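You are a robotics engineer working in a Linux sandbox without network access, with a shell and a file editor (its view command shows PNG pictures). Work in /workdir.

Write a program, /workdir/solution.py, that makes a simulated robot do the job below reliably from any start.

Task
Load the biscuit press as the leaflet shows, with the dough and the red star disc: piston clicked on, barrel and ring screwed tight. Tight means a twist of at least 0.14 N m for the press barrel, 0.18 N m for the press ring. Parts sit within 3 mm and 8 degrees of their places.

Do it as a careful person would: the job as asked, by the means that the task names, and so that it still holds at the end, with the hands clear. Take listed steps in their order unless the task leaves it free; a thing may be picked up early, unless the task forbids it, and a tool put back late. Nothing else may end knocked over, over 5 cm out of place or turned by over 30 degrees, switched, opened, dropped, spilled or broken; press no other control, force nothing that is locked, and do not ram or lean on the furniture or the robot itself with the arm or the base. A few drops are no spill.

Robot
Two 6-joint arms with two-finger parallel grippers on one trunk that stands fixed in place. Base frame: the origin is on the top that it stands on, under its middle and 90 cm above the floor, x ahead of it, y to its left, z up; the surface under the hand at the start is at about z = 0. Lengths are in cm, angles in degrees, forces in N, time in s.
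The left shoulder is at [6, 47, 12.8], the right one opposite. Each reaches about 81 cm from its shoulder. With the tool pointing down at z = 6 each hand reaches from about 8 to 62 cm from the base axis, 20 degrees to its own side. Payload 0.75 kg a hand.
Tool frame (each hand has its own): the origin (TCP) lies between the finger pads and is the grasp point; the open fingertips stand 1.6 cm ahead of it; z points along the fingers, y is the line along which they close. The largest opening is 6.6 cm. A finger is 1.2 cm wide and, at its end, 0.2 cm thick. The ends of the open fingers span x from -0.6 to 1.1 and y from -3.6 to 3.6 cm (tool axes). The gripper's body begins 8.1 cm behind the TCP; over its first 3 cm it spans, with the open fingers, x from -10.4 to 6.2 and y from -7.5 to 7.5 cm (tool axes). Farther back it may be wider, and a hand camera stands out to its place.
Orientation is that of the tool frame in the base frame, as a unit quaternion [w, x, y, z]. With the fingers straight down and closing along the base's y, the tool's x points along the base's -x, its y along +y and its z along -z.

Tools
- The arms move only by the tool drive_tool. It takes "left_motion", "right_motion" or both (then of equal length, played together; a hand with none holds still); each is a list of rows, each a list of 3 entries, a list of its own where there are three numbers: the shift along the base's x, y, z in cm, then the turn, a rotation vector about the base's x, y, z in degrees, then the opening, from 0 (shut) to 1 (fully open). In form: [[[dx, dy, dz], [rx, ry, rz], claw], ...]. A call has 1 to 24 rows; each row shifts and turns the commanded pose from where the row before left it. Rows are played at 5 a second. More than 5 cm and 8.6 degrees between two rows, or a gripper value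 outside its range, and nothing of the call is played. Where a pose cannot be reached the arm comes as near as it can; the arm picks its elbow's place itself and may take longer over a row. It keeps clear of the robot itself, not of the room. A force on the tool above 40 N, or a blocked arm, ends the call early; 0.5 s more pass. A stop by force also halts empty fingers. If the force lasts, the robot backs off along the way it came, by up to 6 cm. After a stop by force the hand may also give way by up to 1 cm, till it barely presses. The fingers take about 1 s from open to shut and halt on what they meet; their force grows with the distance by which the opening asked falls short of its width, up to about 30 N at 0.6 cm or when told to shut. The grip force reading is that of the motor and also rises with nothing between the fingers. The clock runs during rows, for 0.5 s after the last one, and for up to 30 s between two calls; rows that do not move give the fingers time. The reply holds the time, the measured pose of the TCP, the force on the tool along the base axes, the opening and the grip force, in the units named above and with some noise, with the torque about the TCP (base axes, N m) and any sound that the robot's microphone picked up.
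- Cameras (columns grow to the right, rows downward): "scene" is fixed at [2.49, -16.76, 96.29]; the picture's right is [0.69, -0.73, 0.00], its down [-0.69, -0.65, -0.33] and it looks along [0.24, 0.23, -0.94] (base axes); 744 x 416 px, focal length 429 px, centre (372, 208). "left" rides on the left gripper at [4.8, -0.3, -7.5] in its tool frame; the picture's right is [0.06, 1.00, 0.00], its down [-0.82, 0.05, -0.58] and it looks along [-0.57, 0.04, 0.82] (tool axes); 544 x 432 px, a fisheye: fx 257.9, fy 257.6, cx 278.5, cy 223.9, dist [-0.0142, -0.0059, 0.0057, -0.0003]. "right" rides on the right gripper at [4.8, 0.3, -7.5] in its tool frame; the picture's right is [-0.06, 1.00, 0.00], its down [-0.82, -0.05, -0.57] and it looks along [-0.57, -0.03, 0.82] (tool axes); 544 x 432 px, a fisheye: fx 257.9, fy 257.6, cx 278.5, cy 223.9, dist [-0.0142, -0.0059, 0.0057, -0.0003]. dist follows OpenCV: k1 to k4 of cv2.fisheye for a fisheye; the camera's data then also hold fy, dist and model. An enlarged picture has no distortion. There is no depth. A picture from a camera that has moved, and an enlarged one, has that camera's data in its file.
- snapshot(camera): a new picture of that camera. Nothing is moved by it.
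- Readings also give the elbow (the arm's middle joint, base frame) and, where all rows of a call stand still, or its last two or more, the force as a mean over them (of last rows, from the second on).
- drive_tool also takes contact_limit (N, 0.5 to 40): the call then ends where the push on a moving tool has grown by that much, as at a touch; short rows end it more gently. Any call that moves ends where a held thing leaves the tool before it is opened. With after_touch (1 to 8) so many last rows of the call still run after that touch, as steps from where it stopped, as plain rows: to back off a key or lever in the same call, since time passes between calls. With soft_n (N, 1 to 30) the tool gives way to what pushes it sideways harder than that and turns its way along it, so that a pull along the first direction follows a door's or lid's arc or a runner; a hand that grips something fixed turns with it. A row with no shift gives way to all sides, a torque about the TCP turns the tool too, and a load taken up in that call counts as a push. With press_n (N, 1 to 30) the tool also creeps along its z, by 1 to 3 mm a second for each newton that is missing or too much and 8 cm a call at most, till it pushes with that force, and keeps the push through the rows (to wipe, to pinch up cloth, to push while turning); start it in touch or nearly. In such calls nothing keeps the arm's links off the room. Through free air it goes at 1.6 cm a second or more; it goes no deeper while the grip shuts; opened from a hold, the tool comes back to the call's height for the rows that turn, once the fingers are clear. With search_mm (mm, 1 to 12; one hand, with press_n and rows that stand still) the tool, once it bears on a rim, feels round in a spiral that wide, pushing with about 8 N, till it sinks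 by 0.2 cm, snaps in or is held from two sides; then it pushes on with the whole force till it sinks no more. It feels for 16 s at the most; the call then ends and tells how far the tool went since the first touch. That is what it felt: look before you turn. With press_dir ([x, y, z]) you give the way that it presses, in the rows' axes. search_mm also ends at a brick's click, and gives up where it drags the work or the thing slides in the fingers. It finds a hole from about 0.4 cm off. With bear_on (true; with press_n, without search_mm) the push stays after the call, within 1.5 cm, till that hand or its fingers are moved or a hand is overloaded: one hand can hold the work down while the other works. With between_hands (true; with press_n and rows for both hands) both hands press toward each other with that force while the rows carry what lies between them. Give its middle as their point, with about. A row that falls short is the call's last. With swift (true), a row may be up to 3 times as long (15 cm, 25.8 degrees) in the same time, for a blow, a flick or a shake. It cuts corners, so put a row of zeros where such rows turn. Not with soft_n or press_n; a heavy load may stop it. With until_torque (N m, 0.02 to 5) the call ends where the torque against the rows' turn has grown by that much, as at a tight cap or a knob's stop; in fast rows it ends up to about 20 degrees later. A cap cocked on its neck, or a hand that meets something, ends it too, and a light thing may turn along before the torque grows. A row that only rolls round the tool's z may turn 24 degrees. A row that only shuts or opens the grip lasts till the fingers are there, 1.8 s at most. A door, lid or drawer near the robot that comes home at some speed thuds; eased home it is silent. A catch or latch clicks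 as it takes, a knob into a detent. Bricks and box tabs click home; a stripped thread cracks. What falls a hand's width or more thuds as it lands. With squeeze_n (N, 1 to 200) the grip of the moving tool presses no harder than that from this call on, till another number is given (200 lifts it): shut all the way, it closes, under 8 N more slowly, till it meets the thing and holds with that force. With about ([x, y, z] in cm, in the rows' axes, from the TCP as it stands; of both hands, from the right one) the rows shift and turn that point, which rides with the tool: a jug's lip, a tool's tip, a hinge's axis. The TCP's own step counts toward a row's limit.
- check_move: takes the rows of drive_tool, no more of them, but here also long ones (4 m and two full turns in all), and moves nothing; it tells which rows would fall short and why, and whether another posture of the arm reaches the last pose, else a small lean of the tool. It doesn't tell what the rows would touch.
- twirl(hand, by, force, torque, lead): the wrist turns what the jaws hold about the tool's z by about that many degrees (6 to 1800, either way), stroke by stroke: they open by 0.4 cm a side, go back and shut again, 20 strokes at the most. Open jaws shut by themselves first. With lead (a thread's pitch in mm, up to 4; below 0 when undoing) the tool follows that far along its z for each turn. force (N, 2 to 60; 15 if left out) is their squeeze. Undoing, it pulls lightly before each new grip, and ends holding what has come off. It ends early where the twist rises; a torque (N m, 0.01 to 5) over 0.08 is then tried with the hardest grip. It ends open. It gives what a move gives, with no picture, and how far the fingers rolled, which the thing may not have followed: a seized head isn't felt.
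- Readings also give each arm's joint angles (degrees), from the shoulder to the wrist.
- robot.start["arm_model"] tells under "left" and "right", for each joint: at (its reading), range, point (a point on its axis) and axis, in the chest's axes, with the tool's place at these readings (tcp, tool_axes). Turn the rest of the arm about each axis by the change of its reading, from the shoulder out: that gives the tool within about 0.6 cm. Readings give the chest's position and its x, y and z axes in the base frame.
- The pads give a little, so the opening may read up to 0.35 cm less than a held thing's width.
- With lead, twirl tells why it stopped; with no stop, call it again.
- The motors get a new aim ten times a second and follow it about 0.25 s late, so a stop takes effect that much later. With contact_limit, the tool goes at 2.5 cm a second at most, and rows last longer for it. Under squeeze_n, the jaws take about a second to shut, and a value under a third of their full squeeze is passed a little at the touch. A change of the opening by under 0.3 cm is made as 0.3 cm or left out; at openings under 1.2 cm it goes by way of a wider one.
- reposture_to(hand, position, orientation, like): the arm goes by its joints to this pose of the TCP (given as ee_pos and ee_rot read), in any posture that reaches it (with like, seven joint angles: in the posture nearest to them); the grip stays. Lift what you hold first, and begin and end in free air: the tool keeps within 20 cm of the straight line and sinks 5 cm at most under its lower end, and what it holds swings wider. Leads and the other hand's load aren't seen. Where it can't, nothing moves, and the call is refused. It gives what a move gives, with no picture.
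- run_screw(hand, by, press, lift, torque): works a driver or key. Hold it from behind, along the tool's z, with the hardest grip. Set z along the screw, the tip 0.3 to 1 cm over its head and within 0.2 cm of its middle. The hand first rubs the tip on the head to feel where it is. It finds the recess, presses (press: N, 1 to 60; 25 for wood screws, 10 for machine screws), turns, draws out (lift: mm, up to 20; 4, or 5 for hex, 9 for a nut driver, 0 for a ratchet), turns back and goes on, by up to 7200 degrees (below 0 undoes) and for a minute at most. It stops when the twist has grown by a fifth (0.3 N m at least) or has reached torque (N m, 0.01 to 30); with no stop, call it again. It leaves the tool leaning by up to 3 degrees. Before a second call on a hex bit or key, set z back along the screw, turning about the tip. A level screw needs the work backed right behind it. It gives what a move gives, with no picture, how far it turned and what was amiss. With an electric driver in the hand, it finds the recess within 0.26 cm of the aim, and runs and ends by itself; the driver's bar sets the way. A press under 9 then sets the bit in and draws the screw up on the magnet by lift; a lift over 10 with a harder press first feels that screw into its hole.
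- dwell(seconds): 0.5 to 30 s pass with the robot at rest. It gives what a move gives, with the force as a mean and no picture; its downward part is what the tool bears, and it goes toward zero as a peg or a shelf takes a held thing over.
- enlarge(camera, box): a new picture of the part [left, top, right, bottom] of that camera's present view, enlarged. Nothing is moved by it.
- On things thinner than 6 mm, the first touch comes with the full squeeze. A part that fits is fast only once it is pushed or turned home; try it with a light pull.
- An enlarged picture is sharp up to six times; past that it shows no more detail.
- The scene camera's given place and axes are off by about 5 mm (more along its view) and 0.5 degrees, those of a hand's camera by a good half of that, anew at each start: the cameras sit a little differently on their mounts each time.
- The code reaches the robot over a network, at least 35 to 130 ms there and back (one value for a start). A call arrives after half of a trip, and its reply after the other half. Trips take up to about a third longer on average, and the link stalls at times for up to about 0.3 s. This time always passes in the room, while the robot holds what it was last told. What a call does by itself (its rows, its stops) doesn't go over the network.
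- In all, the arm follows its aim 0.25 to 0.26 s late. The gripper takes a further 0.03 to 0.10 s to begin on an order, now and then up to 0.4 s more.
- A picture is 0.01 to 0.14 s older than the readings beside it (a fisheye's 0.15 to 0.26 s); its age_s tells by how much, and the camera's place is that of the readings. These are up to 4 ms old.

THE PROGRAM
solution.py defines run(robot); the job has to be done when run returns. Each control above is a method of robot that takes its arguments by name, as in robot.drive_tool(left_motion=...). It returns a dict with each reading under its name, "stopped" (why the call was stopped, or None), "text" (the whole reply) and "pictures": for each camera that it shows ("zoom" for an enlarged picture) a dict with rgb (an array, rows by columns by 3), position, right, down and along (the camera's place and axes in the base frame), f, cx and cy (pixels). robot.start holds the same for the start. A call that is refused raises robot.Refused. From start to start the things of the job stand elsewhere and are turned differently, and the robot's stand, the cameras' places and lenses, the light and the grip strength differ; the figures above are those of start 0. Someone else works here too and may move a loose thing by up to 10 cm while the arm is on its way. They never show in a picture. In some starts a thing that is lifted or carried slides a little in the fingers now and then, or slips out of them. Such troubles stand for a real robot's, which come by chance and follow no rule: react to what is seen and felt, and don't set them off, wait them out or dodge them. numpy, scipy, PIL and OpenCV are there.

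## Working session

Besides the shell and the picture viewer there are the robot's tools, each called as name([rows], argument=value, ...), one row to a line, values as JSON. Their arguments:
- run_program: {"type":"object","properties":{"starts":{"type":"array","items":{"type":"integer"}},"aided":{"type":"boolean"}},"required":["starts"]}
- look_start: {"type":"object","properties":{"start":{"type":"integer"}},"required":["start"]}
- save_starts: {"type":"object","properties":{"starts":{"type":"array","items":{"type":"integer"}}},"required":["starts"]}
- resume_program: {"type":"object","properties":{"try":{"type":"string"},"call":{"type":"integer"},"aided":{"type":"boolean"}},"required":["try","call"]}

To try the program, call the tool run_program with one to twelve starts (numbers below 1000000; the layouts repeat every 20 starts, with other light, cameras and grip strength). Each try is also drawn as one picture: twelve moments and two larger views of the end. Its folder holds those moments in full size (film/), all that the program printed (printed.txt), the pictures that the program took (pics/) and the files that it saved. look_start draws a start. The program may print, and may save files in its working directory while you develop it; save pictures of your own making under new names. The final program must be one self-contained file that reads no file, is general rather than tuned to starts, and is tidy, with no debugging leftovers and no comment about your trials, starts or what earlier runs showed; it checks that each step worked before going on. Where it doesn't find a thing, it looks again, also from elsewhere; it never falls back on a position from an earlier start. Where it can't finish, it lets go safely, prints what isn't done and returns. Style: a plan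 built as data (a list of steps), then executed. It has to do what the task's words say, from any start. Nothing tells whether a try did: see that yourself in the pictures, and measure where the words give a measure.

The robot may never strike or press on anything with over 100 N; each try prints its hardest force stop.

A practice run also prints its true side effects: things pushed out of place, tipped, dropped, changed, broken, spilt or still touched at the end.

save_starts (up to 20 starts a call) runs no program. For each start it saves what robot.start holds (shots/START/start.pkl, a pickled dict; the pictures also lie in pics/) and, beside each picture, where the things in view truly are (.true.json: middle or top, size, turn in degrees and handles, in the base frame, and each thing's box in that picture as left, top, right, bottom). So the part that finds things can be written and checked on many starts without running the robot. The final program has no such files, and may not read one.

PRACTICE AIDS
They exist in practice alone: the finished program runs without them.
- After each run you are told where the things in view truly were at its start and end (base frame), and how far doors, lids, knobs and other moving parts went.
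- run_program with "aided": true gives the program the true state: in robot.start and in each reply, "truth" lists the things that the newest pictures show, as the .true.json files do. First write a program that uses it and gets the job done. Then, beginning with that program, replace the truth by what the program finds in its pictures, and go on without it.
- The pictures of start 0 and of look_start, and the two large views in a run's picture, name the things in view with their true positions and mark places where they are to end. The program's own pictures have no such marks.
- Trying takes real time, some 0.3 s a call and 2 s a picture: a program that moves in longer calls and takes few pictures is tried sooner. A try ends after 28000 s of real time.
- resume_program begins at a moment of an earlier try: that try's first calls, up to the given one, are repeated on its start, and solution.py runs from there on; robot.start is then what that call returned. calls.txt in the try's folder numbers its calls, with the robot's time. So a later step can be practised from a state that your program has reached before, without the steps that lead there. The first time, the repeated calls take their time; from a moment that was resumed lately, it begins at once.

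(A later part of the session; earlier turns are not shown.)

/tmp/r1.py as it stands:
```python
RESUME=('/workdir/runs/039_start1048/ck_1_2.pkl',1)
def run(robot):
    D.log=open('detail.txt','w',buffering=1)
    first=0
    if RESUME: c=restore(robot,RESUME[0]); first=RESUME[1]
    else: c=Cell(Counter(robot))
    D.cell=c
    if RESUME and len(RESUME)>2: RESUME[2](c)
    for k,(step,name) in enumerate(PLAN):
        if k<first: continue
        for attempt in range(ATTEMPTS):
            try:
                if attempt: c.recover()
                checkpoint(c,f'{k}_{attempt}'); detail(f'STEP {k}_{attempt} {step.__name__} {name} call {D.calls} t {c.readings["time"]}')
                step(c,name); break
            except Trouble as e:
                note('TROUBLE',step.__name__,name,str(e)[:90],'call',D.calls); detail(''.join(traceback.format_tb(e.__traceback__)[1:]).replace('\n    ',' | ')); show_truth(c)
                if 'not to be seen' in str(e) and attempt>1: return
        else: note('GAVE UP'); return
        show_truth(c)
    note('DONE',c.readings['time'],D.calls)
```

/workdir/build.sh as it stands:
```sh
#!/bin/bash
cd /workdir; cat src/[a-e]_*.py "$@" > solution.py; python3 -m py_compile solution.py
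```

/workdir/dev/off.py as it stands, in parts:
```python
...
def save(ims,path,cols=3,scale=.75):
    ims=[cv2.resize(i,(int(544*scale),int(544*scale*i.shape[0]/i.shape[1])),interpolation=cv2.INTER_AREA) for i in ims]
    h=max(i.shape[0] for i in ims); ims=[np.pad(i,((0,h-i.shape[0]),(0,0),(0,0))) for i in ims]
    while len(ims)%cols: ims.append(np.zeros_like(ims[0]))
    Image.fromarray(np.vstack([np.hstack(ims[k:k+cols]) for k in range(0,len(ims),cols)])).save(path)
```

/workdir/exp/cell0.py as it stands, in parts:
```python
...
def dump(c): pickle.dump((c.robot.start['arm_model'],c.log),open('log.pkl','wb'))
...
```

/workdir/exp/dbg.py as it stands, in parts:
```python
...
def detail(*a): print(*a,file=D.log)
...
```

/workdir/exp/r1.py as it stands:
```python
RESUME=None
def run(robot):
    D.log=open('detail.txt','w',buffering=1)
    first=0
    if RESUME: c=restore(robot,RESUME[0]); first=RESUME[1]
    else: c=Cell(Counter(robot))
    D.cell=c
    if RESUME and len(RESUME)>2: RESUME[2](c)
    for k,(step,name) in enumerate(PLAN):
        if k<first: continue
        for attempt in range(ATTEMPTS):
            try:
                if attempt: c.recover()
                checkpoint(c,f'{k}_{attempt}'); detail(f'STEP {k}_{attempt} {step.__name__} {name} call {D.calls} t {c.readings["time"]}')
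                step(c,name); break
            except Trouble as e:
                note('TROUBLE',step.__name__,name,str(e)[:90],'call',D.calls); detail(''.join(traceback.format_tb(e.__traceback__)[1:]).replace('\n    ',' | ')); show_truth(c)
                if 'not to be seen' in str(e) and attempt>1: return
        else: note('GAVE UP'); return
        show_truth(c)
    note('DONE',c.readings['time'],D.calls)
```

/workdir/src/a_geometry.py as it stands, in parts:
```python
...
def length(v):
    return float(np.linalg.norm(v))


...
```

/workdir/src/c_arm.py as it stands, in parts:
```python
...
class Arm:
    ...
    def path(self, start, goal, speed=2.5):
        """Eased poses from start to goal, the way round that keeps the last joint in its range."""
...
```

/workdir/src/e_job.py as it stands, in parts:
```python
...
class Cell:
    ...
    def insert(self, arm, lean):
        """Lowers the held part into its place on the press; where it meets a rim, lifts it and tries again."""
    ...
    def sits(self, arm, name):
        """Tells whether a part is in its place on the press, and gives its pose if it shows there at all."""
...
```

View /tmp/m1.png

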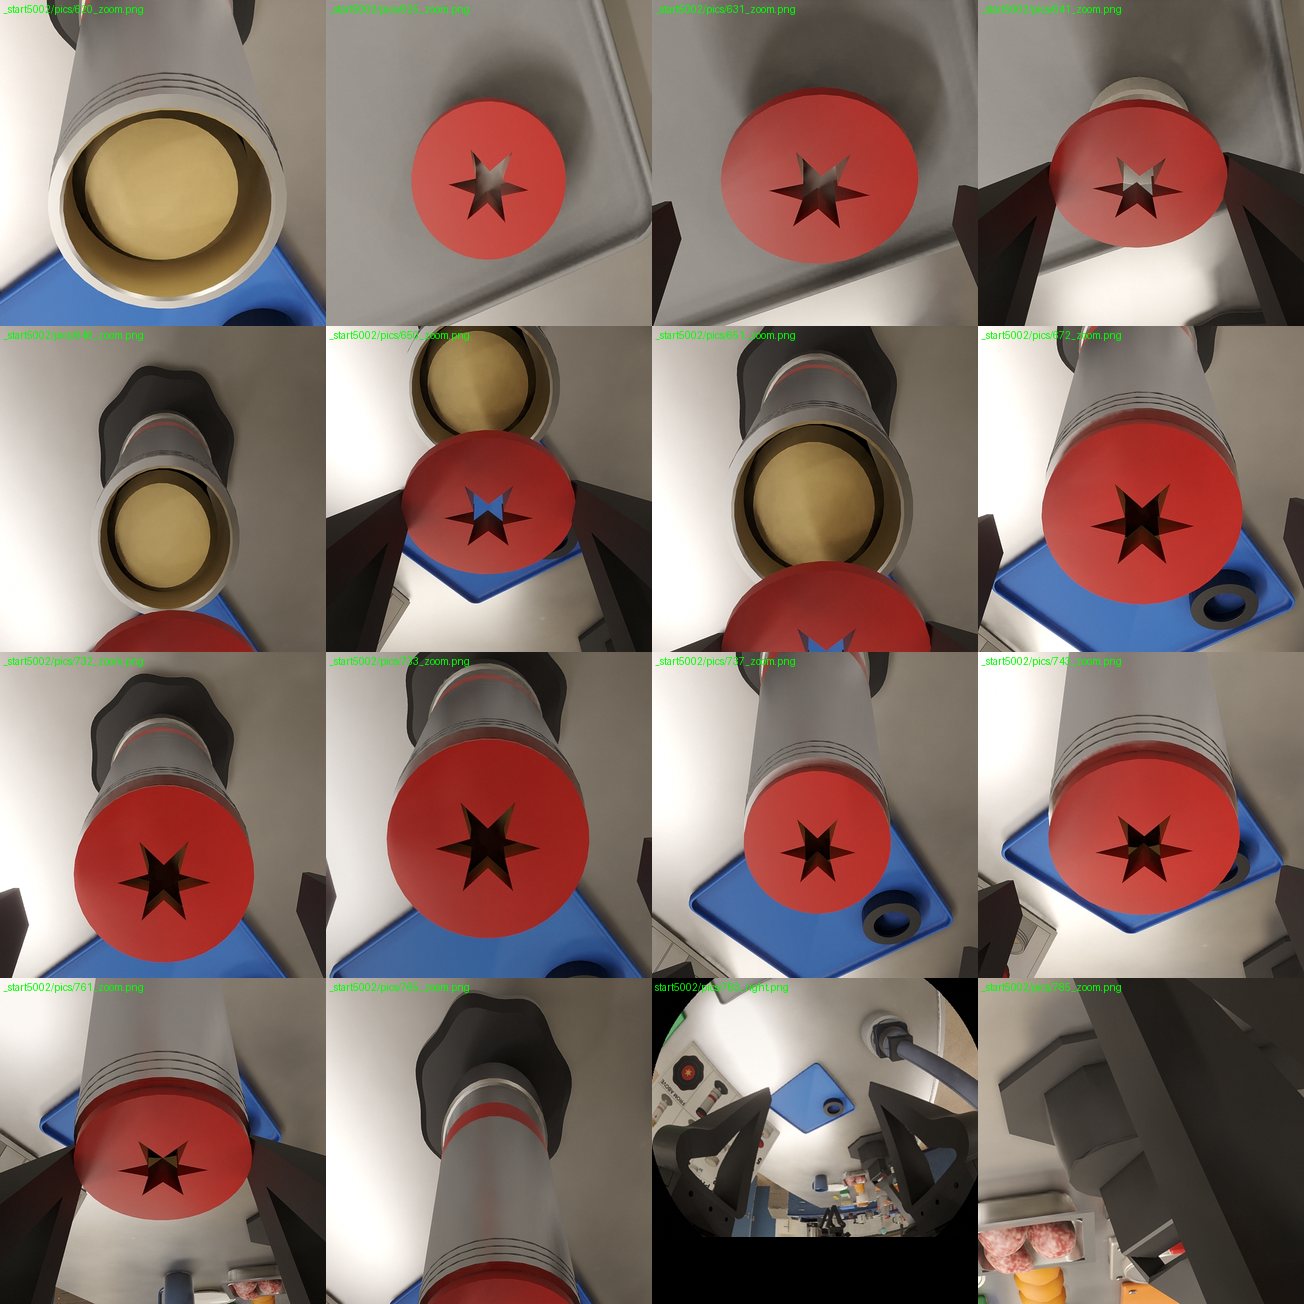

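```bash
cd /workdir; ./build.sh exp/dbg.py exp/r1.py; sed -n 25,120p exp/dbg.py; grep -n '"disc"' -B1 -A3 src/b_*.py src/a_*.py | head -60
```

```text
    def __init__(s,robot): s.r=robot; s.start=robot.start; s.Refused=robot.Refused
    def __getattr__(s,k):
        def f(**a):
            D.calls+=1; r=getattr(s.r,k)(**a)
            if k=='drive_tool':
                c=D.cell; c.readings=r
                for arm in c.arms:
                    m=a.get(arm.side+'_motion')
                    if m:
                        st=[f.name for f in traceback.extract_stack() if f.name not in('f','order','play','step','wrapped')]
                        p=arm.pose()
                        detail(f"      {D.calls} {st[-2]}.{st[-1]} {arm.side[0]} n{len(m)} t{r['time']:.0f}",p.p,'lean',np.degrees(-p.axis[:2]),'roll %.0f N %.1f T %.2f w %.2f g %.0f'%(arm.roll(),arm.bearing(),arm.twist(),arm.opening(),arm.reading('grip_force')),*(['foot',(p*arm.grasp).p] if arm.held else []))
                extra=[l for l in r['text'].split('\n') if not l.startswith(('left_','right_','chest','time','truth','stops so far')) and 'joints allow' not in l]
                if extra: (detail if 'torque grew' in extra[0] or "robot's body" in extra[0] or 'left the tool' in extra[0] else note)('   TEXT',D.calls,extra)
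            if k=='reposture_to': detail('      reposture',D.calls,r[a['hand']+'_joint angles'],r[a['hand']+'_ee_pos'],r['stopped'])
            return r
        return f
TN={'piston':'press piston','ring':'press ring','barrel':'press barrel','head':'biscuit press head','disc':'star disc','dough':'dough roll'}
def truths(c):
    T={}
    for cam in('scene','left','right'):
        for t in c.robot.snapshot(camera=cam).get('truth',[]): T[t['name']]=t
        if all(n in T for n in TN.values()): break
    return {n:T[t] for n,t in TN.items() if t in T}
def show_truth(c,tag=''):
    if 'truth' in c.robot.start:
        for n,t in truths(c).items(): detail('   TRUTH',tag,n,t['centre'],'yaw',t['yaw'],'tilt',t['tilt'],t['foot_top_z'])
_find_all=Cell.find_all
def find_all(self,but=None):
    miss=self.missing()
    if not miss: return
    try: _find_all(self,but)
    finally:
        if 'truth' in self.robot.start:
            T=truths(self); line=''
            for n in miss:
                if n in T: line+=f" {n}:"+(' err %.1f'%length((self.place(n).at(SHAPES[n].height/2)-T[n]['centre'])[:2]) if n in self.known else ' NOT FOUND')+(f" at {T[n]['centre']} tilt {T[n]['tilt']}" if len(miss)<6 else '')
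            (note if len(miss)<6 or self.missing() else detail)('   find'+line)
        elif len(miss)<6: note('   find',*[(n,self.place(n).p.round(1).tolist(),round(tilt_of(self.place(n)))) if n in self.known else (n,None) for n in miss])
Cell.find_all=find_all
_cand=Survey.candidates
def candidates(self,shape,paints,poses):
    t=time.process_time(); r=_cand(self,shape,paints,poses); detail('   candidates',paints[0],len(poses),'%.1fs'%(time.process_time()-t),[(p.p.round(1).tolist(),p.axis.round(2).tolist()) for p,z in r]); return r
Survey.candidates=candidates
def wrap_method(cls,name,show=lambda r:r,out=lambda *a:note(*a)):
    f=getattr(cls,name)
    def wrapped(self,*a,**k):
        r=f(self,*a,**k); out('  ',name,*[x for x in a if isinstance(x,str)],'->',show(r)); return r
    setattr(cls,name,wrapped)
wrap_method(Cell,'stance',lambda r:'cost %.1f yaw %.0f'%r,detail)
wrap_method(Cell,'set_down',lambda r:'ok')
wrap_method(Cell,'withdraw')
wrap_method(Cell,'best_grip',lambda t:'%s yaw %.0f lean %.0f cost %.1f'%(t.arm.side,t.yaw,t.lean,t.cost),detail)
wrap_method(Cell,'sight_on_press',lambda r:'%.2f match %.2f tilt %.1f'%(r[1],r[0].match,tilt_of(r[0].pose)),detail)
wrap_method(Arm,'descend',lambda z:'%.2f'%z,detail)
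def checkpoint(c,tag):
    def plain(v):
        if isinstance(v,Pose): return ('POSE',v.p,v.R)
        if isinstance(v,dict): return {k:plain(x) for k,x in v.items()}
        return v
    pickle.dump((D.calls,D.n,c.robot.start,plain({k:v for k,v in c.__dict__.items() if k not in('robot','arms','estimates','tried')}),c.estimates.__dict__,[plain({k:a.__dict__[k] for k in('looked_from','claw','held','grasp')}) for a in c.arms]),open(f'ck_{tag}.pkl','wb'))
def restore(robot,path):
    def rich(v):
        if isinstance(v,tuple) and v and v[0]=='POSE': return Pose(v[1],v[2])
        if isinstance(v,dict): return {k:rich(x) for k,x in v.items()}
        return v
    D.calls,D.n,start,state,E,arms=pickle.load(open(path,'rb'))
    r=Counter(robot); r.start=start; c=Cell(r); c.__dict__.update(rich(state)); c.estimates.__dict__.update(E)
    for a,d in zip(c.arms,arms): a.__dict__.update(rich(d))
    return c
_tighten=Cell.tighten
def tighten(self,name,**k):
    pos=D.log.tell()
    try: _tighten(self,name,**k)
    finally:
        import re
        L=open('detail.txt').read()[pos:].split('\n'); R=[re.search(r'N (\S+) T (\S+)',l) for l in L if 'tighten.bear' in l]
        if R: note('   tighten',name,'free %.2f n %d'%(self.free_twist[name],len(R)),'N',R[-1][1],'T',*[l.split()[-1] for l in L if 'steady_twist' in l][-4:])
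Cell.tighten=tighten
wrap_method(Arm,'steady_twist',lambda z:'%.3f'%z,detail)
PLAN[:]=[(getattr(Cell,p[0].__name__),)+tuple(p[1:]) for p in PLAN]
src/b_zdetect.py-14-    "dough": [("tan", 1.0, 7.8), ("tan", 2.0, 6.0)],
src/b_zdetect.py:15:    "disc": [("red", 2.0, 1.0)],
src/b_zdetect.py-16-    "ring": [("dark", 2.35, 1.8)],
src/b_zdetect.py-17-}
src/b_zdetect.py-18-# The same for parts that have fallen on their side.
--
src/a_geometry.py-260-                   [(2.0, 0.3), (2.0, 7.5), (1.7, 7.8)], [(2.0, 0.3, 7.5)]),
src/a_geometry.py:261:    "disc": Round([(0, 2.48, 0.6, 1.0), (0, 2.1, 0, 0.7)], [(2.48, 1.0), (2.48, 0.6)], [(2.48, 0.6, 1.0)]),
src/a_geometry.py-262-    "ring": Round([(2.55, 2.9, 0, 1.8), (1.8, 2.9, 1.4, 1.8)],
src/a_geometry.py-263-                  [(2.9, 0.02), (2.9, 1.8), (1.805, 1.8), (1.805, 1.4)], [(2.9, 0, 1.8)]),
src/a_geometry.py-264-}
--
src/a_geometry.py-268-                    [(2.1, 0.14, 1.8)]),
src/a_geometry.py:269:    "disc": Round([(0, 2.48, 0, 0.4), (0, 2.13, 0.3, 0.85), (0, 1.97, 0.8, 1.0)],
src/a_geometry.py-270-                  [(2.13, 0.85), (1.97, 1.0), (2.13, 0.41), (2.48, 0.4), (2.48, 0.01)], [(2.48, 0, 0.4)]),
src/a_geometry.py-271-    "ring": Round([(2.56, 2.9, 0, 1.7), (2.65, 2.9, 1.6, 1.8), (1.8, 2.9, 0, 0.4)],
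src/a_geometry.py-272-                  [(2.65, 1.8), (2.9, 0.02), (2.9, 1.8), (1.805, 0.01), (1.805, 0.4)], [(2.9, 0, 1.8)]),
```

run_program(starts=[5002], aided=true)

```text
start 5002: the program ran to its end; ended at 861 s after 713 calls; force stops 0; side effects: none; picture: runs/053_start5002/film.png
truly, at the start (base frame, cm): biscuit press head middle [18.0, -4.9, 4.4], turned 51.0 degrees; dough roll middle [24.3, -25.7, 4.3], turned -4.0 degrees; star disc middle [16.0, -23.2, 1.9], turned -90.0 degrees; press piston middle [20.2, 11.9, 1.3], turned 11.0 degrees; press barrel middle [27.3, 17.2, 6.4], turned -70.0 degrees; press ring middle [16.4, 18.1, 1.3], turned -70.0 degrees; biscuit press leaflet middle [50.3, 5.9, 13.3], turned -80.0 degrees; press parts tray middle [22.6, 15.5, 0.6], turned -70.0 degrees; bar disc middle [26.0, -32.8, 1.9], turned -90.0 degrees; press disc tray middle [21.0, -28.0, 0.7], turned -90.0 degrees; flower disc middle [16.0, -32.8, 1.9], turned -90.0 degrees; chopping board middle [55.0, -42.0, 0.7], turned 90.0 degrees
truly, at the end (base frame, cm): biscuit press head middle [15.6, -4.6, 4.4], turned 5.0 degrees; dough roll middle [15.6, -4.5, 13.2], turned 1.0 degrees; star disc middle [15.6, -4.5, 17.9], turned -108.0 degrees; press piston middle [15.6, -4.6, 8.4], turned -76.0 degrees; press barrel middle [15.6, -4.6, 12.0], turned 41.0 degrees; press ring middle [15.6, -4.6, 17.8], turned 88.0 degrees; bar disc middle [26.0, -32.8, 1.9], turned -90.0 degrees; flower disc middle [16.0, -32.8, 1.9], turned -90.0 degrees; press disc tray middle [21.0, -28.0, 0.7], turned -90.0 degrees; press parts tray middle [22.6, 15.5, 0.6], turned -70.0 degrees; chopping board middle [55.0, -42.0, 0.7], turned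 90.0 degrees; biscuit press leaflet middle [50.3, 5.9, 13.3], turned -80.0 degrees
   TEXT 108 ['heard: snap']
   tighten barrel free 0.05 n 8 N 14.2 T 0.240 0.259 0.314
   tighten ring free 0.05 n 4 N 7.4 T 0.277 0.356 0.425
DONE 861.2 713
```

```bash
cd /workdir
python3 - <<'EOF'
import glob,re,collections,numpy as np
R=collections.defaultdict(list)
for f in sorted(glob.glob('runs/0[3-5]*/detail.txt')):
    if int(f.split('/')[1][:3])<35: continue
    step=None
    for l in open(f):
        if l.startswith('STEP'): step=l.split()[2:4]
        m=re.match(r'\s+sight_on_press (\w+) -> (\S+) match (\S+) tilt (\S+)',l)
        if m and step and step[0]=='put_on': R[m[1]].append((float(m[2]),float(m[3]),float(m[4]),f.split('/')[1]))
for k,v in R.items():
    a=np.array([x[:3] for x in v]); print(k,len(v)); print('  z',np.percentile(a[:,0],[0,5,25,50,75,95,100]).round(2),'\n  match',np.percentile(a[:,1],[0,5,50]).round(2),'tilt',np.percentile(a[:,2],[50,75,95,100]).round(1))
print(sorted(R['disc'])[-8:]); print(sorted(R['disc'],key=lambda x:x[2])[-8:])
EOF
grep -n "STEP 9_0" -A75 runs/053_start5002/detail.txt | grep -v "descend.step\|rise.step" | cut -c1-190 | tail -30; cat dev/off.py
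```

```text
piston 40
  z [7.71 7.71 7.75 7.78 7.81 7.89 7.89] 
  match [0.61 0.64 0.73] tilt [0.4 0.5 0.7 0.9]
barrel 38
  z [6.64 6.66 6.71 6.75 6.79 6.89 6.99] 
  match [0.73 0.74 0.78] tilt [0.1 0.2 0.3 0.4]
dough 36
  z [9.21 9.23 9.28 9.31 9.35 9.44 9.57] 
  match [0.73 0.78 0.86] tilt [0.2 0.3 0.6 0.9]
disc 34
  z [17.34 17.38 17.4  17.42 17.46 17.54 17.58] 
  match [0.64 0.73 0.86] tilt [0.3 3.1 4.5 6.9]
ring 35
  z [16.77 17.52 17.66 17.71 17.76 17.88 18.61] 
  match [0.19 0.22 0.72] tilt [0.3 0.3 5.2 7.1]
[(17.47, 0.83, 0.2, '037_start1046'), (17.48, 0.78, 3.3, '035_start1022'), (17.48, 0.91, 0.6, '035_start1029'), (17.49, 0.89, 0.1, '036_start1041'), (17.5, 0.64, 6.9, '037_start1042'), (17.53, 0.8, 3.8, '036_start1028'), (17.57, 0.86, 0.3, '035_start1025'), (17.58, 0.73, 3.6, '037_start1042')]
[(17.38, 0.83, 3.2, '053_start5002'), (17.48, 0.78, 3.3, '035_start1022'), (17.58, 0.73, 3.6, '037_start1042'), (17.53, 0.8, 3.8, '036_start1028'), (17.42, 0.78, 4.4, '036_start1035'), (17.46, 0.77, 4.5, '035_start1026'), (17.4, 0.74, 4.5, '043_start1048'), (17.5, 0.64, 6.9, '037_start1042')]
585-      479 let_go.rise r n2 t553 [17.31 -5.   20.36] lean [-0.13  0.54] roll 3 N -0.1 T -0.02 w 6.59 g 0
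586-      480 let_go.rise r n2 t554 [17.34 -4.98 20.69] lean [-0.15  0.38] roll 3 N -3.1 T 0.05 w 6.59 g 0
587-      481 let_go.rise r n2 t555 [17.34 -4.96 21.38] lean [-0.17  0.22] roll 3 N -1.5 T 0.01 w 6.59 g 0
588-   [53] sight_on_press mid [17.35 -4.8  18.18] moved [-0.03 -0.1  -0.02] tilt [-0.61 -3.17] match 0.83 seen 1.00
589-   sight_on_press disc -> 17.38 match 0.83 tilt 3.2
590-   TRUTH  piston [16.7, -4.7, 8.4] yaw -55.0 tilt 0 [7.5, 9.3]
591-   TRUTH  ring [16.4, 18.1, 1.3] yaw -70.0 tilt 0 [0.4, 2.2]
592-   TRUTH  barrel [16.7, -4.7, 12.0] yaw 68.0 tilt 0 [6.0, 18.0]
593-   TRUTH  head [16.8, -4.6, 4.4] yaw 26.0 tilt 0 [0.0, 8.7]
594-   TRUTH  disc [16.7, -4.6, 17.9] yaw -80.0 tilt 0 [17.4, 18.4]
595-   TRUTH  dough [16.7, -4.6, 13.2] yaw 21.0 tilt 0 [9.3, 17.1]
596-STEP 10_0 put_on ring call 483 t 554.7
597-   best_grip ring -> left yaw -85 lean 25 cost 8.7
598-      484 go.move r n2 t557 [17.35 -4.99 23.18] lean [-0.22 -0.1 ] roll 3 N 1.1 T 0.04 w 6.59 g 0
599-      485 go.move r n15 t560 [ 23.68 -37.09  26.78] lean [0.57 0.39] roll 3 N -8.7 T -0.03 w 6.59 g 0
600-      486 go.move r n2 t561 [ 23.76 -37.05  25.98] lean [0.18 0.06] roll 3 N -4.9 T -0.01 w 6.59 g 0
601-      487 go.move l n17 t565 [16.34 23.04 16.89] lean [-2.25 24.73] roll 33 N 3.2 T -0.03 w 6.59 g 0
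602-      488 go.move l n2 t566 [16.35 23.06 16.47] lean [-2.19 24.52] roll 34 N 3.7 T 0.05 w 6.59 g 0
603-   [54] sight mid [16.83 17.94  1.36] moved [ 0.02 -0.07 -0.12] tilt [-0.02 -0.33] match 0.77 seen 1.00
604-      490 take.move l n9 t569 [16.63 18.21  6.23] lean [-1.89 23.68] roll 36 N 3.9 T -0.02 w 6.59 g 0
605-      491 take.descend l n2 t570 [16.73 18.18  5.69] lean [-2.16 24.12] roll 38 N 4.0 T -0.07 w 6.59 g 0
606-      492 take.descend l n2 t571 [16.75 18.27  5.3 ] lean [-2.45 24.31] roll 39 N 3.8 T -0.09 w 6.59 g 0
607-      493 take.descend l n1 t572 [16.85 18.34  4.91] lean [-2.6  24.01] roll 38 N 4.2 T 0.01 w 6.59 g 0
608-      494 take.descend l n1 t573 [16.78 18.29  4.78] lean [-2.03 24.16] roll 40 N 4.6 T -0.05 w 6.59 g 0
609-   descend -> -0.00
610-   [55] sight mid [16.84 17.98  1.49] moved [0.02 0.03 0.04] tilt [-0.03 -0.19] match 0.72 seen 1.00
611-      496 take.descend l n2 t574 [16.94 18.31  4.52] lean [-2.46 24.14] roll 40 N 3.6 T 0.08 w 6.59 g 0
612-      497 take.descend l n2 t575 [16.81 18.33  3.94] lean [-2.3  23.79] roll 40 N 3.5 T -0.09 w 6.59 g 0
613-      498 take.descend l n2 t576 [16.76 18.2   3.6 ] lean [-2.36 24.29] roll 42 N 4.3 T -0.10 w 6.59 g 0
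614-      499 take.descend l n1 t577 [16.71 18.26  3.33] lean [-2.19 24.26] roll 44 N 3.6 T -0.08 w 6.59 g 0
"""offline helpers: load src + pictures"""
import json,glob,sys,pickle,time
from PIL import Image
for f in sorted(glob.glob('/workdir/src/[a-e]_*.py')): exec(open(f).read())
np.set_printoptions(precision=2,suppress=True,linewidth=200)
def pic(path):
    d=json.load(open(path[:-4]+'.json')); d['rgb']=np.array(Image.open(path).convert('RGB')); return d
def overlay(camera,shape,pose,blockers=()):
    im=camera.tones.astype('u1').copy()
    _,px,n,_=shown_edges(camera,shape,pose,blockers,7)
    if len(px):
        o,w=edge_peaks(camera,px,n,4); k=(w*np.exp(-.5*o**2)).max(1)
        for q,kk in zip(px,k): cv2.circle(im,tuple(np.round(q).astype(int)),1,(0,255,0) if kk>.3 else (255,0,255),-1)
    return im
def save(ims,path,cols=3,scale=.75):
    ims=[cv2.resize(i,(int(544*scale),int(544*scale*i.shape[0]/i.shape[1])),interpolation=cv2.INTER_AREA) for i in ims]
    h=max(i.shape[0] for i in ims); ims=[np.pad(i,((0,h-i.shape[0]),(0,0),(0,0))) for i in ims]
    while len(ims)%cols: ims.append(np.zeros_like(ims[0]))
    Image.fromarray(np.vstack([np.hstack(ims[k:k+cols]) for k in range(0,len(ims),cols)])).save(path)
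```

```bash
cd /workdir; cat src/b_vision.py; sed -n 235,280p src/a_geometry.py
```

```text
# ------------------------------------------------------------------ vision

class Camera:
    """A lens (pinhole or fisheye) at a pose."""

    def __init__(self, picture, pose=None):
        u, _, v = np.linalg.svd(np.column_stack([picture["right"], picture["down"], picture["along"]]))
        self.pose = pose or Pose(picture["position"], u @ v)
        self.f = np.array([picture["f"], picture.get("fy", picture["f"])])
        self.centre = np.array([picture["cx"], picture["cy"]]) - 0.5
        self.dist = picture["dist"] if picture.get("model") == "fisheye" else None
        self.rgb = picture["rgb"]
        self.size = np.array(self.rgb.shape[1::-1])
        self.tones = np.sqrt(self.rgb * np.float32(255))

    def pixels(self, points):
        q = self.pose.inward(points)
        if self.dist is None:
            return q[..., :2] / np.maximum(q[..., 2:], 1e-3) * self.f + self.centre
        r = np.maximum(np.hypot(q[..., 0], q[..., 1]), 1e-9)
        angle = np.arctan2(r, q[..., 2])
        bent = angle * np.polyval(np.r_[self.dist[::-1], 1.0], angle ** 2)
        return q[..., :2] * (bent / r)[..., None] * self.f + self.centre

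    def inside(self, pixels, border=3):
        ok = ((pixels > border) & (pixels < self.size - 1 - border)).all(-1)
        if self.dist is not None:
            ok &= np.linalg.norm(pixels - self.centre, axis=-1) < 1.03 * self.f[0]
        return ok

    def sample(self, image, pixels):
        x, y = (np.float32(pixels[..., k]) for k in (0, 1))
        return cv2.remap(image, x, y, cv2.INTER_LINEAR, borderMode=cv2.BORDER_REPLICATE)


# match: how well the edges that should show do show; seen: their share of all the edges that face the camera.
Fit = namedtuple("Fit", "pose match seen covariance")
GOOD_MATCH, CLEAR_MATCH = 0.45, 0.65


def shown_edges(camera, shape, pose, blockers, gap):
    """Edge points of a shape that show in the picture, their pixels and the edge normals there."""
    eye = camera.pose.p
    spacing = gap * length(pose.at(shape.middle) - eye) / camera.f[0]
    points, tangents = shape.outline(pose.inward(eye), spacing)
    points, tangents = pose.outward(points), tangents @ pose.R.T
    shown = camera.inside(camera.pixels(points))
    for other, place in blockers:
        shown &= ~other.hides(place.inward(points), place.inward(eye), 0.04)
    pixels = camera.pixels(points[shown])
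    along = unit(camera.pixels(points[shown] + 1e-3 * tangents[shown]) - pixels)
    return points[shown], pixels, along[:, ::-1] * [1, -1], shown.sum() / max(len(shown), 1)


def edge_peaks(camera, pixels, normals, reach):
    """The colour steps across each edge point: their offsets in pixels and their weights."""
    s = np.arange(-reach - 3, reach + 3.01, 0.5)
    along = normals[:, ::-1] * [-1, 1]
    profile = sum(camera.sample(camera.tones, (pixels + k * along)[:, None] + s[:, None] * normals[:, None])
                  for k in (-1.5, 0, 1.5)) / 3
    slope = 2 * np.linalg.norm(gaussian_filter1d(profile, 1.6, axis=1, order=1), axis=2)
    before, here, after = slope[:, :-2], slope[:, 1:-1], slope[:, 2:]
    strength = np.where((here > before) & (here >= after) & (np.abs(s[1:-1]) < reach), here, 0)
    offset = s[1:-1] + 0.25 * (before - after) / np.minimum(before - 2 * here + after, -1e-6)
    best = np.argsort(-strength, axis=1)[:, :6]
    strength = np.take_along_axis(strength, best, 1)
    return np.where(strength > 0, np.take_along_axis(offset, best, 1), 0), strength ** 2 / (strength ** 2 + 25)


def fit_edges(camera, shape, guess, spread, blockers=(), widths=(8, 5, 3, 1.5, 1, 1)):
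    """Moves a shape from its guessed pose till its edges lie on the picture's.

    spread: how far it may be off in its three shifts and three turns.
    """
    stiffness = np.diag(np.asarray(spread, float) ** -2)
    pose, total = guess, np.zeros(6)
    for width in widths:
        points, pixels, normals, seen = shown_edges(camera, shape, pose, blockers, max(5, width))
        if len(points) < 12:
            return Fit(guess, 0.0, 0.0, np.linalg.inv(stiffness))
        pivot = pose.at(shape.middle)
        moves = list(np.eye(3)) + [np.radians(np.cross(e, points - pivot)) for e in np.eye(3)]
        rates = np.stack([((camera.pixels(points + 1e-3 * m) - pixels) * normals).sum(1) * 1e3 for m in moves], 1)
        offsets, weights = edge_peaks(camera, pixels, normals, int(2.5 * width + 2))
        step = np.zeros(6)
        for _ in range(8):
            errors = offsets - (rates @ step)[:, None]
            votes = weights * np.exp(-0.5 * (errors / width) ** 2)
            support = votes.sum(1)
            trust = support / (support + 0.3) / (2 * width) ** 2
            information = rates.T @ (rates * trust[:, None]) + stiffness
            pull = rates.T @ (trust * (votes * errors).sum(1) / (support + 1e-9))
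            step += np.linalg.solve(information, pull - stiffness @ (total + step))
        total += step
        pose = pose.turned(step[3:], pivot).shifted(step[:3])
    return Fit(pose, float(votes.max(1).mean()) * min(1.0, 4 * seen), seen, np.linalg.inv(information))


def edge_tensor(tones):
    gy, gx = np.gradient(cv2.GaussianBlur(tones, (0, 0), 0.8), axis=(0, 1))
    return np.stack([(gx * gx).sum(2), (gx * gy).sum(2), (gy * gy).sum(2)], -1)


def edge_agreement(tensor, normals):
    """Near 1 where the picture has a clear edge across these normals, near 0 elsewhere."""
    nx, ny = normals[..., 0], normals[..., 1]
    across = tensor[..., 0] * nx * nx + 2 * tensor[..., 1] * nx * ny + tensor[..., 2] * ny * ny
    return (across / (tensor[..., 0] + tensor[..., 2] + 16)) ** 2


def likely_shifts(camera, shape, guess, blockers, reach, count):
    """Shifts across the view, within reach, at which the shape's edges meet many of the picture's."""
    scale = length(guess.at(shape.middle) - camera.pose.p) / camera.f[0]
    coarse = max(1.0, 0.1 / scale)
    _, pixels, normals, _ = shown_edges(camera, shape, guess, blockers, 2 * coarse)
    if len(pixels) < 12:
        return [np.zeros(3)]
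    tensor = edge_tensor(cv2.resize(camera.tones, None, fx=1 / coarse, fy=1 / coarse, interpolation=cv2.INTER_AREA))
    n = int(reach / scale / coarse) + 1
    tensor = np.pad(tensor, ((n + 1, n + 1), (n + 1, n + 1), (0, 0)))
    score = sum(edge_agreement(tensor[v:v + 2 * n + 1, u:u + 2 * n + 1], normal)
                for (u, v), normal in zip(np.round((pixels + 0.5) / coarse + 0.5).astype(int), normals))
    score = cv2.GaussianBlur(score, (0, 0), 0.8)
    rows, columns = np.nonzero(score == maximum_filter(score, 5))
    order = np.argsort(-score[rows, columns])[:count]
    anchor = guess.at(shape.middle)
    rates = np.stack([(camera.pixels(anchor + 1e-3 * e) - camera.pixels(anchor)) * 1e3 for e in np.eye(3)], 1)
    return [np.linalg.pinv(rates) @ (np.array([columns[k] - n, rows[k] - n]) * coarse) for k in order]


def find_shape(camera, shape, guesses, reach, spread, blockers=(), enough=CLEAR_MATCH):
    """The best fit of a shape within reach of guessed poses. The first is favoured, and may be good enough alone."""
    best = []
    for guess in guesses:
        starts = [np.zeros(3)] + likely_shifts(camera, shape, guess, blockers, reach, 2)
        fits = [fit_edges(camera, shape, guess.shifted(s), spread, blockers, widths)
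                for s in starts for widths in ((12, 8, 5, 3, 1.5, 1, 1), (4, 3, 2, 1, 1))]
        best.append(max(fits, key=lambda fit: fit.match * min(1.0, 0.7 + fit.seen)))
        if best[0].match > enough:
            break
    return max(best, key=lambda fit: fit.match * min(1.0, 0.7 + fit.seen) + 0.05 * (fit is best[0]))


        return hidden


def hand_points():
    """Points that fill the open hand, in the tool frame."""
    boxes = [(-2.5, 2.5, 7.5, -9.3, -6.5), (2.5, 6.3, 1.5, -9.3, -6.3), (-11, -3, 2.5, -13, -8.1), (-4, 4, 4, -22, -9)]
    boxes += [(-0.6 - 0.36 * d, 1.1 + 0.2 * d, 3.5 + 0.46 * d, 1.6 - d, 1.6 - d) for d in range(8)]
    spans = [[np.linspace(a, b, int((b - a) / 1.6 + 1.99)) for a, b in ((x0, x1), (-y, y), (z0, z1))]
             for x0, x1, y, z0, z1 in boxes]
    return np.vstack([np.stack(np.meshgrid(*span), -1).reshape(-1, 3) for span in spans])


HAND = hand_points()
MAST = Round([(0, 5.0, 0, 4), (0, 2.5, 0, 90)], [(2.5, 90)], [])
SHAPES = {
    "head": Round([(0, 4.3, 0, 1.4), (0, 0.9, 1.4, 3.7), (0, 2.7, 3.7, 5.9), (0, 2.6, 5.8, 6.0),
                   (0, 2.14, 5.9, 7.05), (0, 1.99, 7.0, 7.2), (0, 0.8, 7.1, 7.38), (0, 0.4, 7.3, 8.6),
                   (0, 0.3, 8.5, 8.7)],
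                  [(2.7, 3.7), (2.7, 5.9), (2.6, 6.01), (2.14, 7.05), (1.985, 7.21), (0.8, 7.39),
                   (0.4, 8.6), (0.3, 8.7)],
                  [(2.695, 3.7, 5.9), (2.14, 6.1, 7.05), (0.4, 7.4, 8.6)]),
    "piston": Round([(0, 2.1, 0, 1.66), (0, 1.3, 1.6, 1.8)], [(2.1, 0.01), (2.1, 1.66)], [(2.1, 0, 1.66)]),
    "barrel": Round([(2.2, 2.5, 0, 11.9), (2.26, 2.5, 11.8, 12)],
                    [(2.5, 0), (2.5, 2.0), (2.5, 3.4), (2.5, 12), (2.2, 11.9), (2.26, 12)], [(2.5, 0, 12)]),
    "dough": Round([(0, 2.0, 0.3, 7.5), (0, 1.7, 0, 7.8)],
                   [(2.0, 0.3), (2.0, 7.5), (1.7, 7.8)], [(2.0, 0.3, 7.5)]),
    "disc": Round([(0, 2.48, 0.6, 1.0), (0, 2.1, 0, 0.7)], [(2.48, 1.0), (2.48, 0.6)], [(2.48, 0.6, 1.0)]),
    "ring": Round([(2.55, 2.9, 0, 1.8), (1.8, 2.9, 1.4, 1.8)],
                  [(2.9, 0.02), (2.9, 1.8), (1.805, 1.8), (1.805, 1.4)], [(2.9, 0, 1.8)]),
}
# The flat parts upside down. The first ring of each is an edge that the upright part does not show.
UPTURNED = {
    "piston": Round([(0.44, 2.1, 0.14, 1.8), (0, 1.3, 0, 0.2)], [(0.44, 1.8), (2.1, 0.15), (2.1, 1.8)],
                    [(2.1, 0.14, 1.8)]),
    "disc": Round([(0, 2.48, 0, 0.4), (0, 2.13, 0.3, 0.85), (0, 1.97, 0.8, 1.0)],
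                  [(2.13, 0.85), (1.97, 1.0), (2.13, 0.41), (2.48, 0.4), (2.48, 0.01)], [(2.48, 0, 0.4)]),
    "ring": Round([(2.56, 2.9, 0, 1.7), (2.65, 2.9, 1.6, 1.8), (1.8, 2.9, 0, 0.4)],
                  [(2.65, 1.8), (2.9, 0.02), (2.9, 1.8), (1.805, 0.01), (1.805, 0.4)], [(2.9, 0, 1.8)]),
}
```

```bash
cd /workdir; cat > dev/disc_sits.py <<'EOF'
"""collects the pictures of 'sits' from traced runs"""
import sys; sys.path.insert(0,'/workdir/dev')
from off import *
import re,os
out=[]
for f in sorted(glob.glob('/workdir/runs/0[3-5]*/detail.txt')):
    d=os.path.dirname(f)
    if int(os.path.basename(d)[:3])<35: continue
    L=open(f).read().split('\n'); step=None; small=None
    for i,l in enumerate(L):
        if l.startswith('STEP'): step=l.split()[2:4]
        m=re.match(r'\s+sight_on_press (\w+) -> (\S+) match (\S+) tilt (\S+)',l)
        if m and step and step[0]=='put_on' and m[1] in('disc','ring'):
            ns=[]; j=i-1
            while re.match(r'\s+\[(\d+)\] sight_on_press',L[j]): ns.append(j); j-=1
            k=re.match(r'\s+\[(\d+)\] sight_on_press mid \[(.*?)\] moved \[(.*?)\] tilt \[(.*?)\]',L[ns[0]])
            o=glob.glob(f'{d}/o{int(k[1]):03d}_*.jpg')
            if not o: continue
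            if small is None: small={p:cv2.resize(np.sqrt(np.array(Image.open(p).convert('RGB'))*255.),(24,24),interpolation=cv2.INTER_AREA) for p in glob.glob(d+'/pics/*zoom.png')}
            if not small: continue
            t=cv2.resize(np.array(Image.open(o[0])).astype(float),(24,24),interpolation=cv2.INTER_AREA)
            p=min(small,key=lambda p:np.abs(small[p]-t).mean())
            tr=next((x for x in L[i:i+400] if x.startswith('   TRUTH  '+m[1])),'')
            out.append(dict(name=m[1],pic=p,overlay=o[0],mid=np.array(k[2].split(),float),moved=np.array(k[3].split(),float),tilt=np.array(k[4].split(),float),z=float(m[2]),match=float(m[3]),truth=tr))
pickle.dump(out,open('/workdir/dev/sits.pkl','wb'))
for o in out:
    if o['name']=='disc' or length(o['tilt'])>1: print(o['name'],o['pic'][14:],o['tilt'],o['match'],o['z'],o['truth'][10:])
bad=[o for o in out if o['name']=='disc' and length(o['tilt'])>2]
save([np.array(Image.open(o['overlay'])) for o in bad[:6]],'/tmp/m1.png',3,.8)
EOF
python3 dev/disc_sits.py
```

```text
disc 035_start1001/pics/717_zoom.png [ 0.08 -0.16] 0.79 17.39 disc [14.9, -1.4, 17.9] yaw -81.0 tilt 0 [17.4, 18.4]
disc 035_start1007/pics/509_zoom.png [-0.21 -0.16] 0.88 17.39 disc [23.4, 2.1, 17.9] yaw -93.0 tilt 0 [17.4, 18.4]
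disc 035_start1020/pics/535_zoom.png [ 0.01 -0.05] 0.89 17.42 disc [21.9, -5.8, 17.9] yaw -76.0 tilt 0 [17.4, 18.4]
disc 035_start1021/pics/604_zoom.png [ 0.   -0.04] 0.87 17.34 disc [15.3, -1.3, 17.9] yaw -82.0 tilt 0 [17.4, 18.4]
disc 035_start1022/pics/535_zoom.png [-1.59 -2.87] 0.78 17.48 disc [18.3, -4.8, 17.9] yaw -83.0 tilt 0 [17.4, 18.4]
disc 035_start1023/pics/604_zoom.png [-0.18 -0.2 ] 0.88 17.42 disc [18.6, 0.8, 17.9] yaw -78.0 tilt 0 [17.4, 18.4]
disc 035_start1024/pics/514_zoom.png [0.25 0.02] 0.86 17.45 disc [23.3, -3.4, 17.9] yaw -92.0 tilt 0 [17.4, 18.4]
disc 035_start1025/pics/553_zoom.png [-0.28 -0.2 ] 0.86 17.57 disc [18.4, 0.6, 17.9] yaw -81.0 tilt 0 [17.4, 18.4]
disc 035_start1026/pics/516_zoom.png [-2.23 -3.89] 0.77 17.46 disc [19.6, -4.0, 17.9] yaw -89.0 tilt 0 [17.4, 18.4]
disc 035_start1027/pics/536_zoom.png [-0.25 -0.09] 0.89 17.45 disc [23.5, 2.2, 17.9] yaw -94.0 tilt 0 [17.4, 18.4]
disc 035_start1029/pics/608_zoom.png [-0.13 -0.59] 0.91 17.48 disc [29.1, 3.5, 17.9] yaw -109.0 tilt 0 [17.4, 18.4]
disc 035_start1037/pics/768_zoom.png [-0.53 -0.06] 0.88 17.41 disc [20.9, -0.8, 17.9] yaw -73.0 tilt 0 [17.4, 18.4]
disc 036_start1028/pics/536_zoom.png [-2.54 -2.85] 0.8 17.53 disc [23.0, -10.0, 17.9] yaw -73.0 tilt 0 [17.4, 18.4]
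disc 036_start1031/pics/522_zoom.png [-0.08 -0.09] 0.88 17.44 disc [16.3, -2.5, 17.9] yaw -99.0 tilt 0 [17.4, 18.4]
disc 036_start1032/pics/551_zoom.png [-1.01 -2.82] 0.73 17.45 disc [21.1, -8.1, 17.9] yaw -78.0 tilt 0 [17.4, 18.4]
disc 036_start1033/pics/639_zoom.png [-0.09 -0.04] 0.83 17.38 disc [20.3, 0.8, 17.9] yaw -95.0 tilt 0 [17.4, 18.4]
disc 036_start1034/pics/574_zoom.png [0.   0.02] 0.9 17.39 disc [19.1, 0.4, 17.9] yaw -98.0 tilt 0 [17.4, 18.4]
disc 036_start1035/pics/524_zoom.png [-0.88 -4.31] 0.78 17.42 disc [29.5, -7.5, 17.9] yaw -79.0 tilt 0 [17.4, 18.4]
disc 036_start1036/pics/687_zoom.png [-0.06 -0.21] 0.84 17.4 disc [28.4, -6.9, 17.9] yaw -89.0 tilt 0 [17.4, 18.4]
disc 036_start1038/pics/541_zoom.png [-0.31 -0.3 ] 0.81 17.41 disc [25.3, -4.9, 17.9] yaw -88.0 tilt 0 [17.4, 18.4]
disc 036_start1039/pics/500_zoom.png [ 0.14 -0.18] 0.89 17.4 disc [24.3, 8.2, 17.9] yaw -61.0 tilt 0 [17.4, 18.4]
disc 036_start1041/pics/586_zoom.png [-0.03  0.05] 0.89 17.49 disc [14.0, -1.0, 17.9] yaw -81.0 tilt 0 [17.4, 18.4]
disc 036_start1043/pics/596_zoom.png [-0.2  -0.13] 0.87 17.43 disc [19.5, 0.4, 17.9] yaw -79.0 tilt 0 [17.4, 18.4]
disc 037_start1042/pics/778_zoom.png [-4.87 -4.87] 0.64 17.5 disc [17.9, -5.3, 18.5] yaw 91.0 tilt 180 [18.0, 19.0]
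disc 037_start1042/pics/855_zoom.png [-3.51  0.69] 0.73 17.58 disc [17.9, -5.3, 18.5] yaw 91.0 tilt 180 [18.0, 19.0]
ring 037_start1042/pics/997_zoom.png [-1.67 -4.6 ] 0.31 18.61 ring [14.3, 5.6, 1.8] yaw -22.0 tilt 162 [-0.4, 3.9]
ring 037_start1042/pics/1100_zoom.png [-0.27 -2.33] 0.22 16.77 ring [14.3, 5.6, 1.8] yaw -22.0 tilt 162 [-0.4, 3.9]
disc 037_start1044/pics/848_zoom.png [-1.51 -2.72] 0.74 17.4 disc [23.1, -3.4, 17.9] yaw 2.0 tilt 0 [17.4, 18.4]
disc 037_start1046/pics/842_zoom.png [0.16 0.03] 0.83 17.47 disc [19.1, -3.5, 17.9] yaw -119.0 tilt 0 [17.4, 18.4]
disc 037_start1048/pics/811_zoom.png [-0.1  -0.29] 0.85 17.44 disc [23.9, -9.5, 17.9] yaw -100.0 tilt 0 [17.4, 18.4]
ring 037_start1048/pics/940_zoom.png [-2.05 -6.77] 0.21 17.52 ring [30.1, 3.0, 0.9] yaw -70.0 tilt 180 [0.0, 1.8]
ring 037_start1048/pics/1037_zoom.png [-2.06 -5.54] 0.19 17.52 ring [30.1, 3.0, 0.9] yaw -70.0 tilt 180 [0.0, 1.8]
disc 043_start1030/pics/891_zoom.png [-0.04 -0.2 ] 0.91 17.4 disc [19.0, -0.5, 17.9] yaw -168.0 tilt 0 [17.4, 18.4]
disc 043_start1048/pics/835_zoom.png [-3.32 -2.98] 0.74 17.4 disc [23.9, -9.5, 17.9] yaw -77.0 tilt 0 [17.4, 18.4]
disc 043_start1054/pics/863_zoom.png [ 0.25 -0.1 ] 0.88 17.46 disc [18.6, -0.2, 17.9] yaw -49.0 tilt 0 [17.4, 18.4]
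disc 051_start4015/pics/669_zoom.png [-0.03 -0.1 ] 0.88 17.43 disc [30.8, -8.6, 17.9] yaw -81.0 tilt 0 [17.4, 18.4]
disc 051_start4017/pics/631_zoom.png [-0.37 -0.01] 0.86 17.42 disc [21.2, -1.1, 17.9] yaw -75.0 tilt 0 [17.4, 18.4]
disc 053_start5002/pics/526_zoom.png [-0.61 -3.17] 0.83 17.38 disc [16.7, -4.6, 17.9] yaw -80.0 tilt 0 [17.4, 18.4]
```

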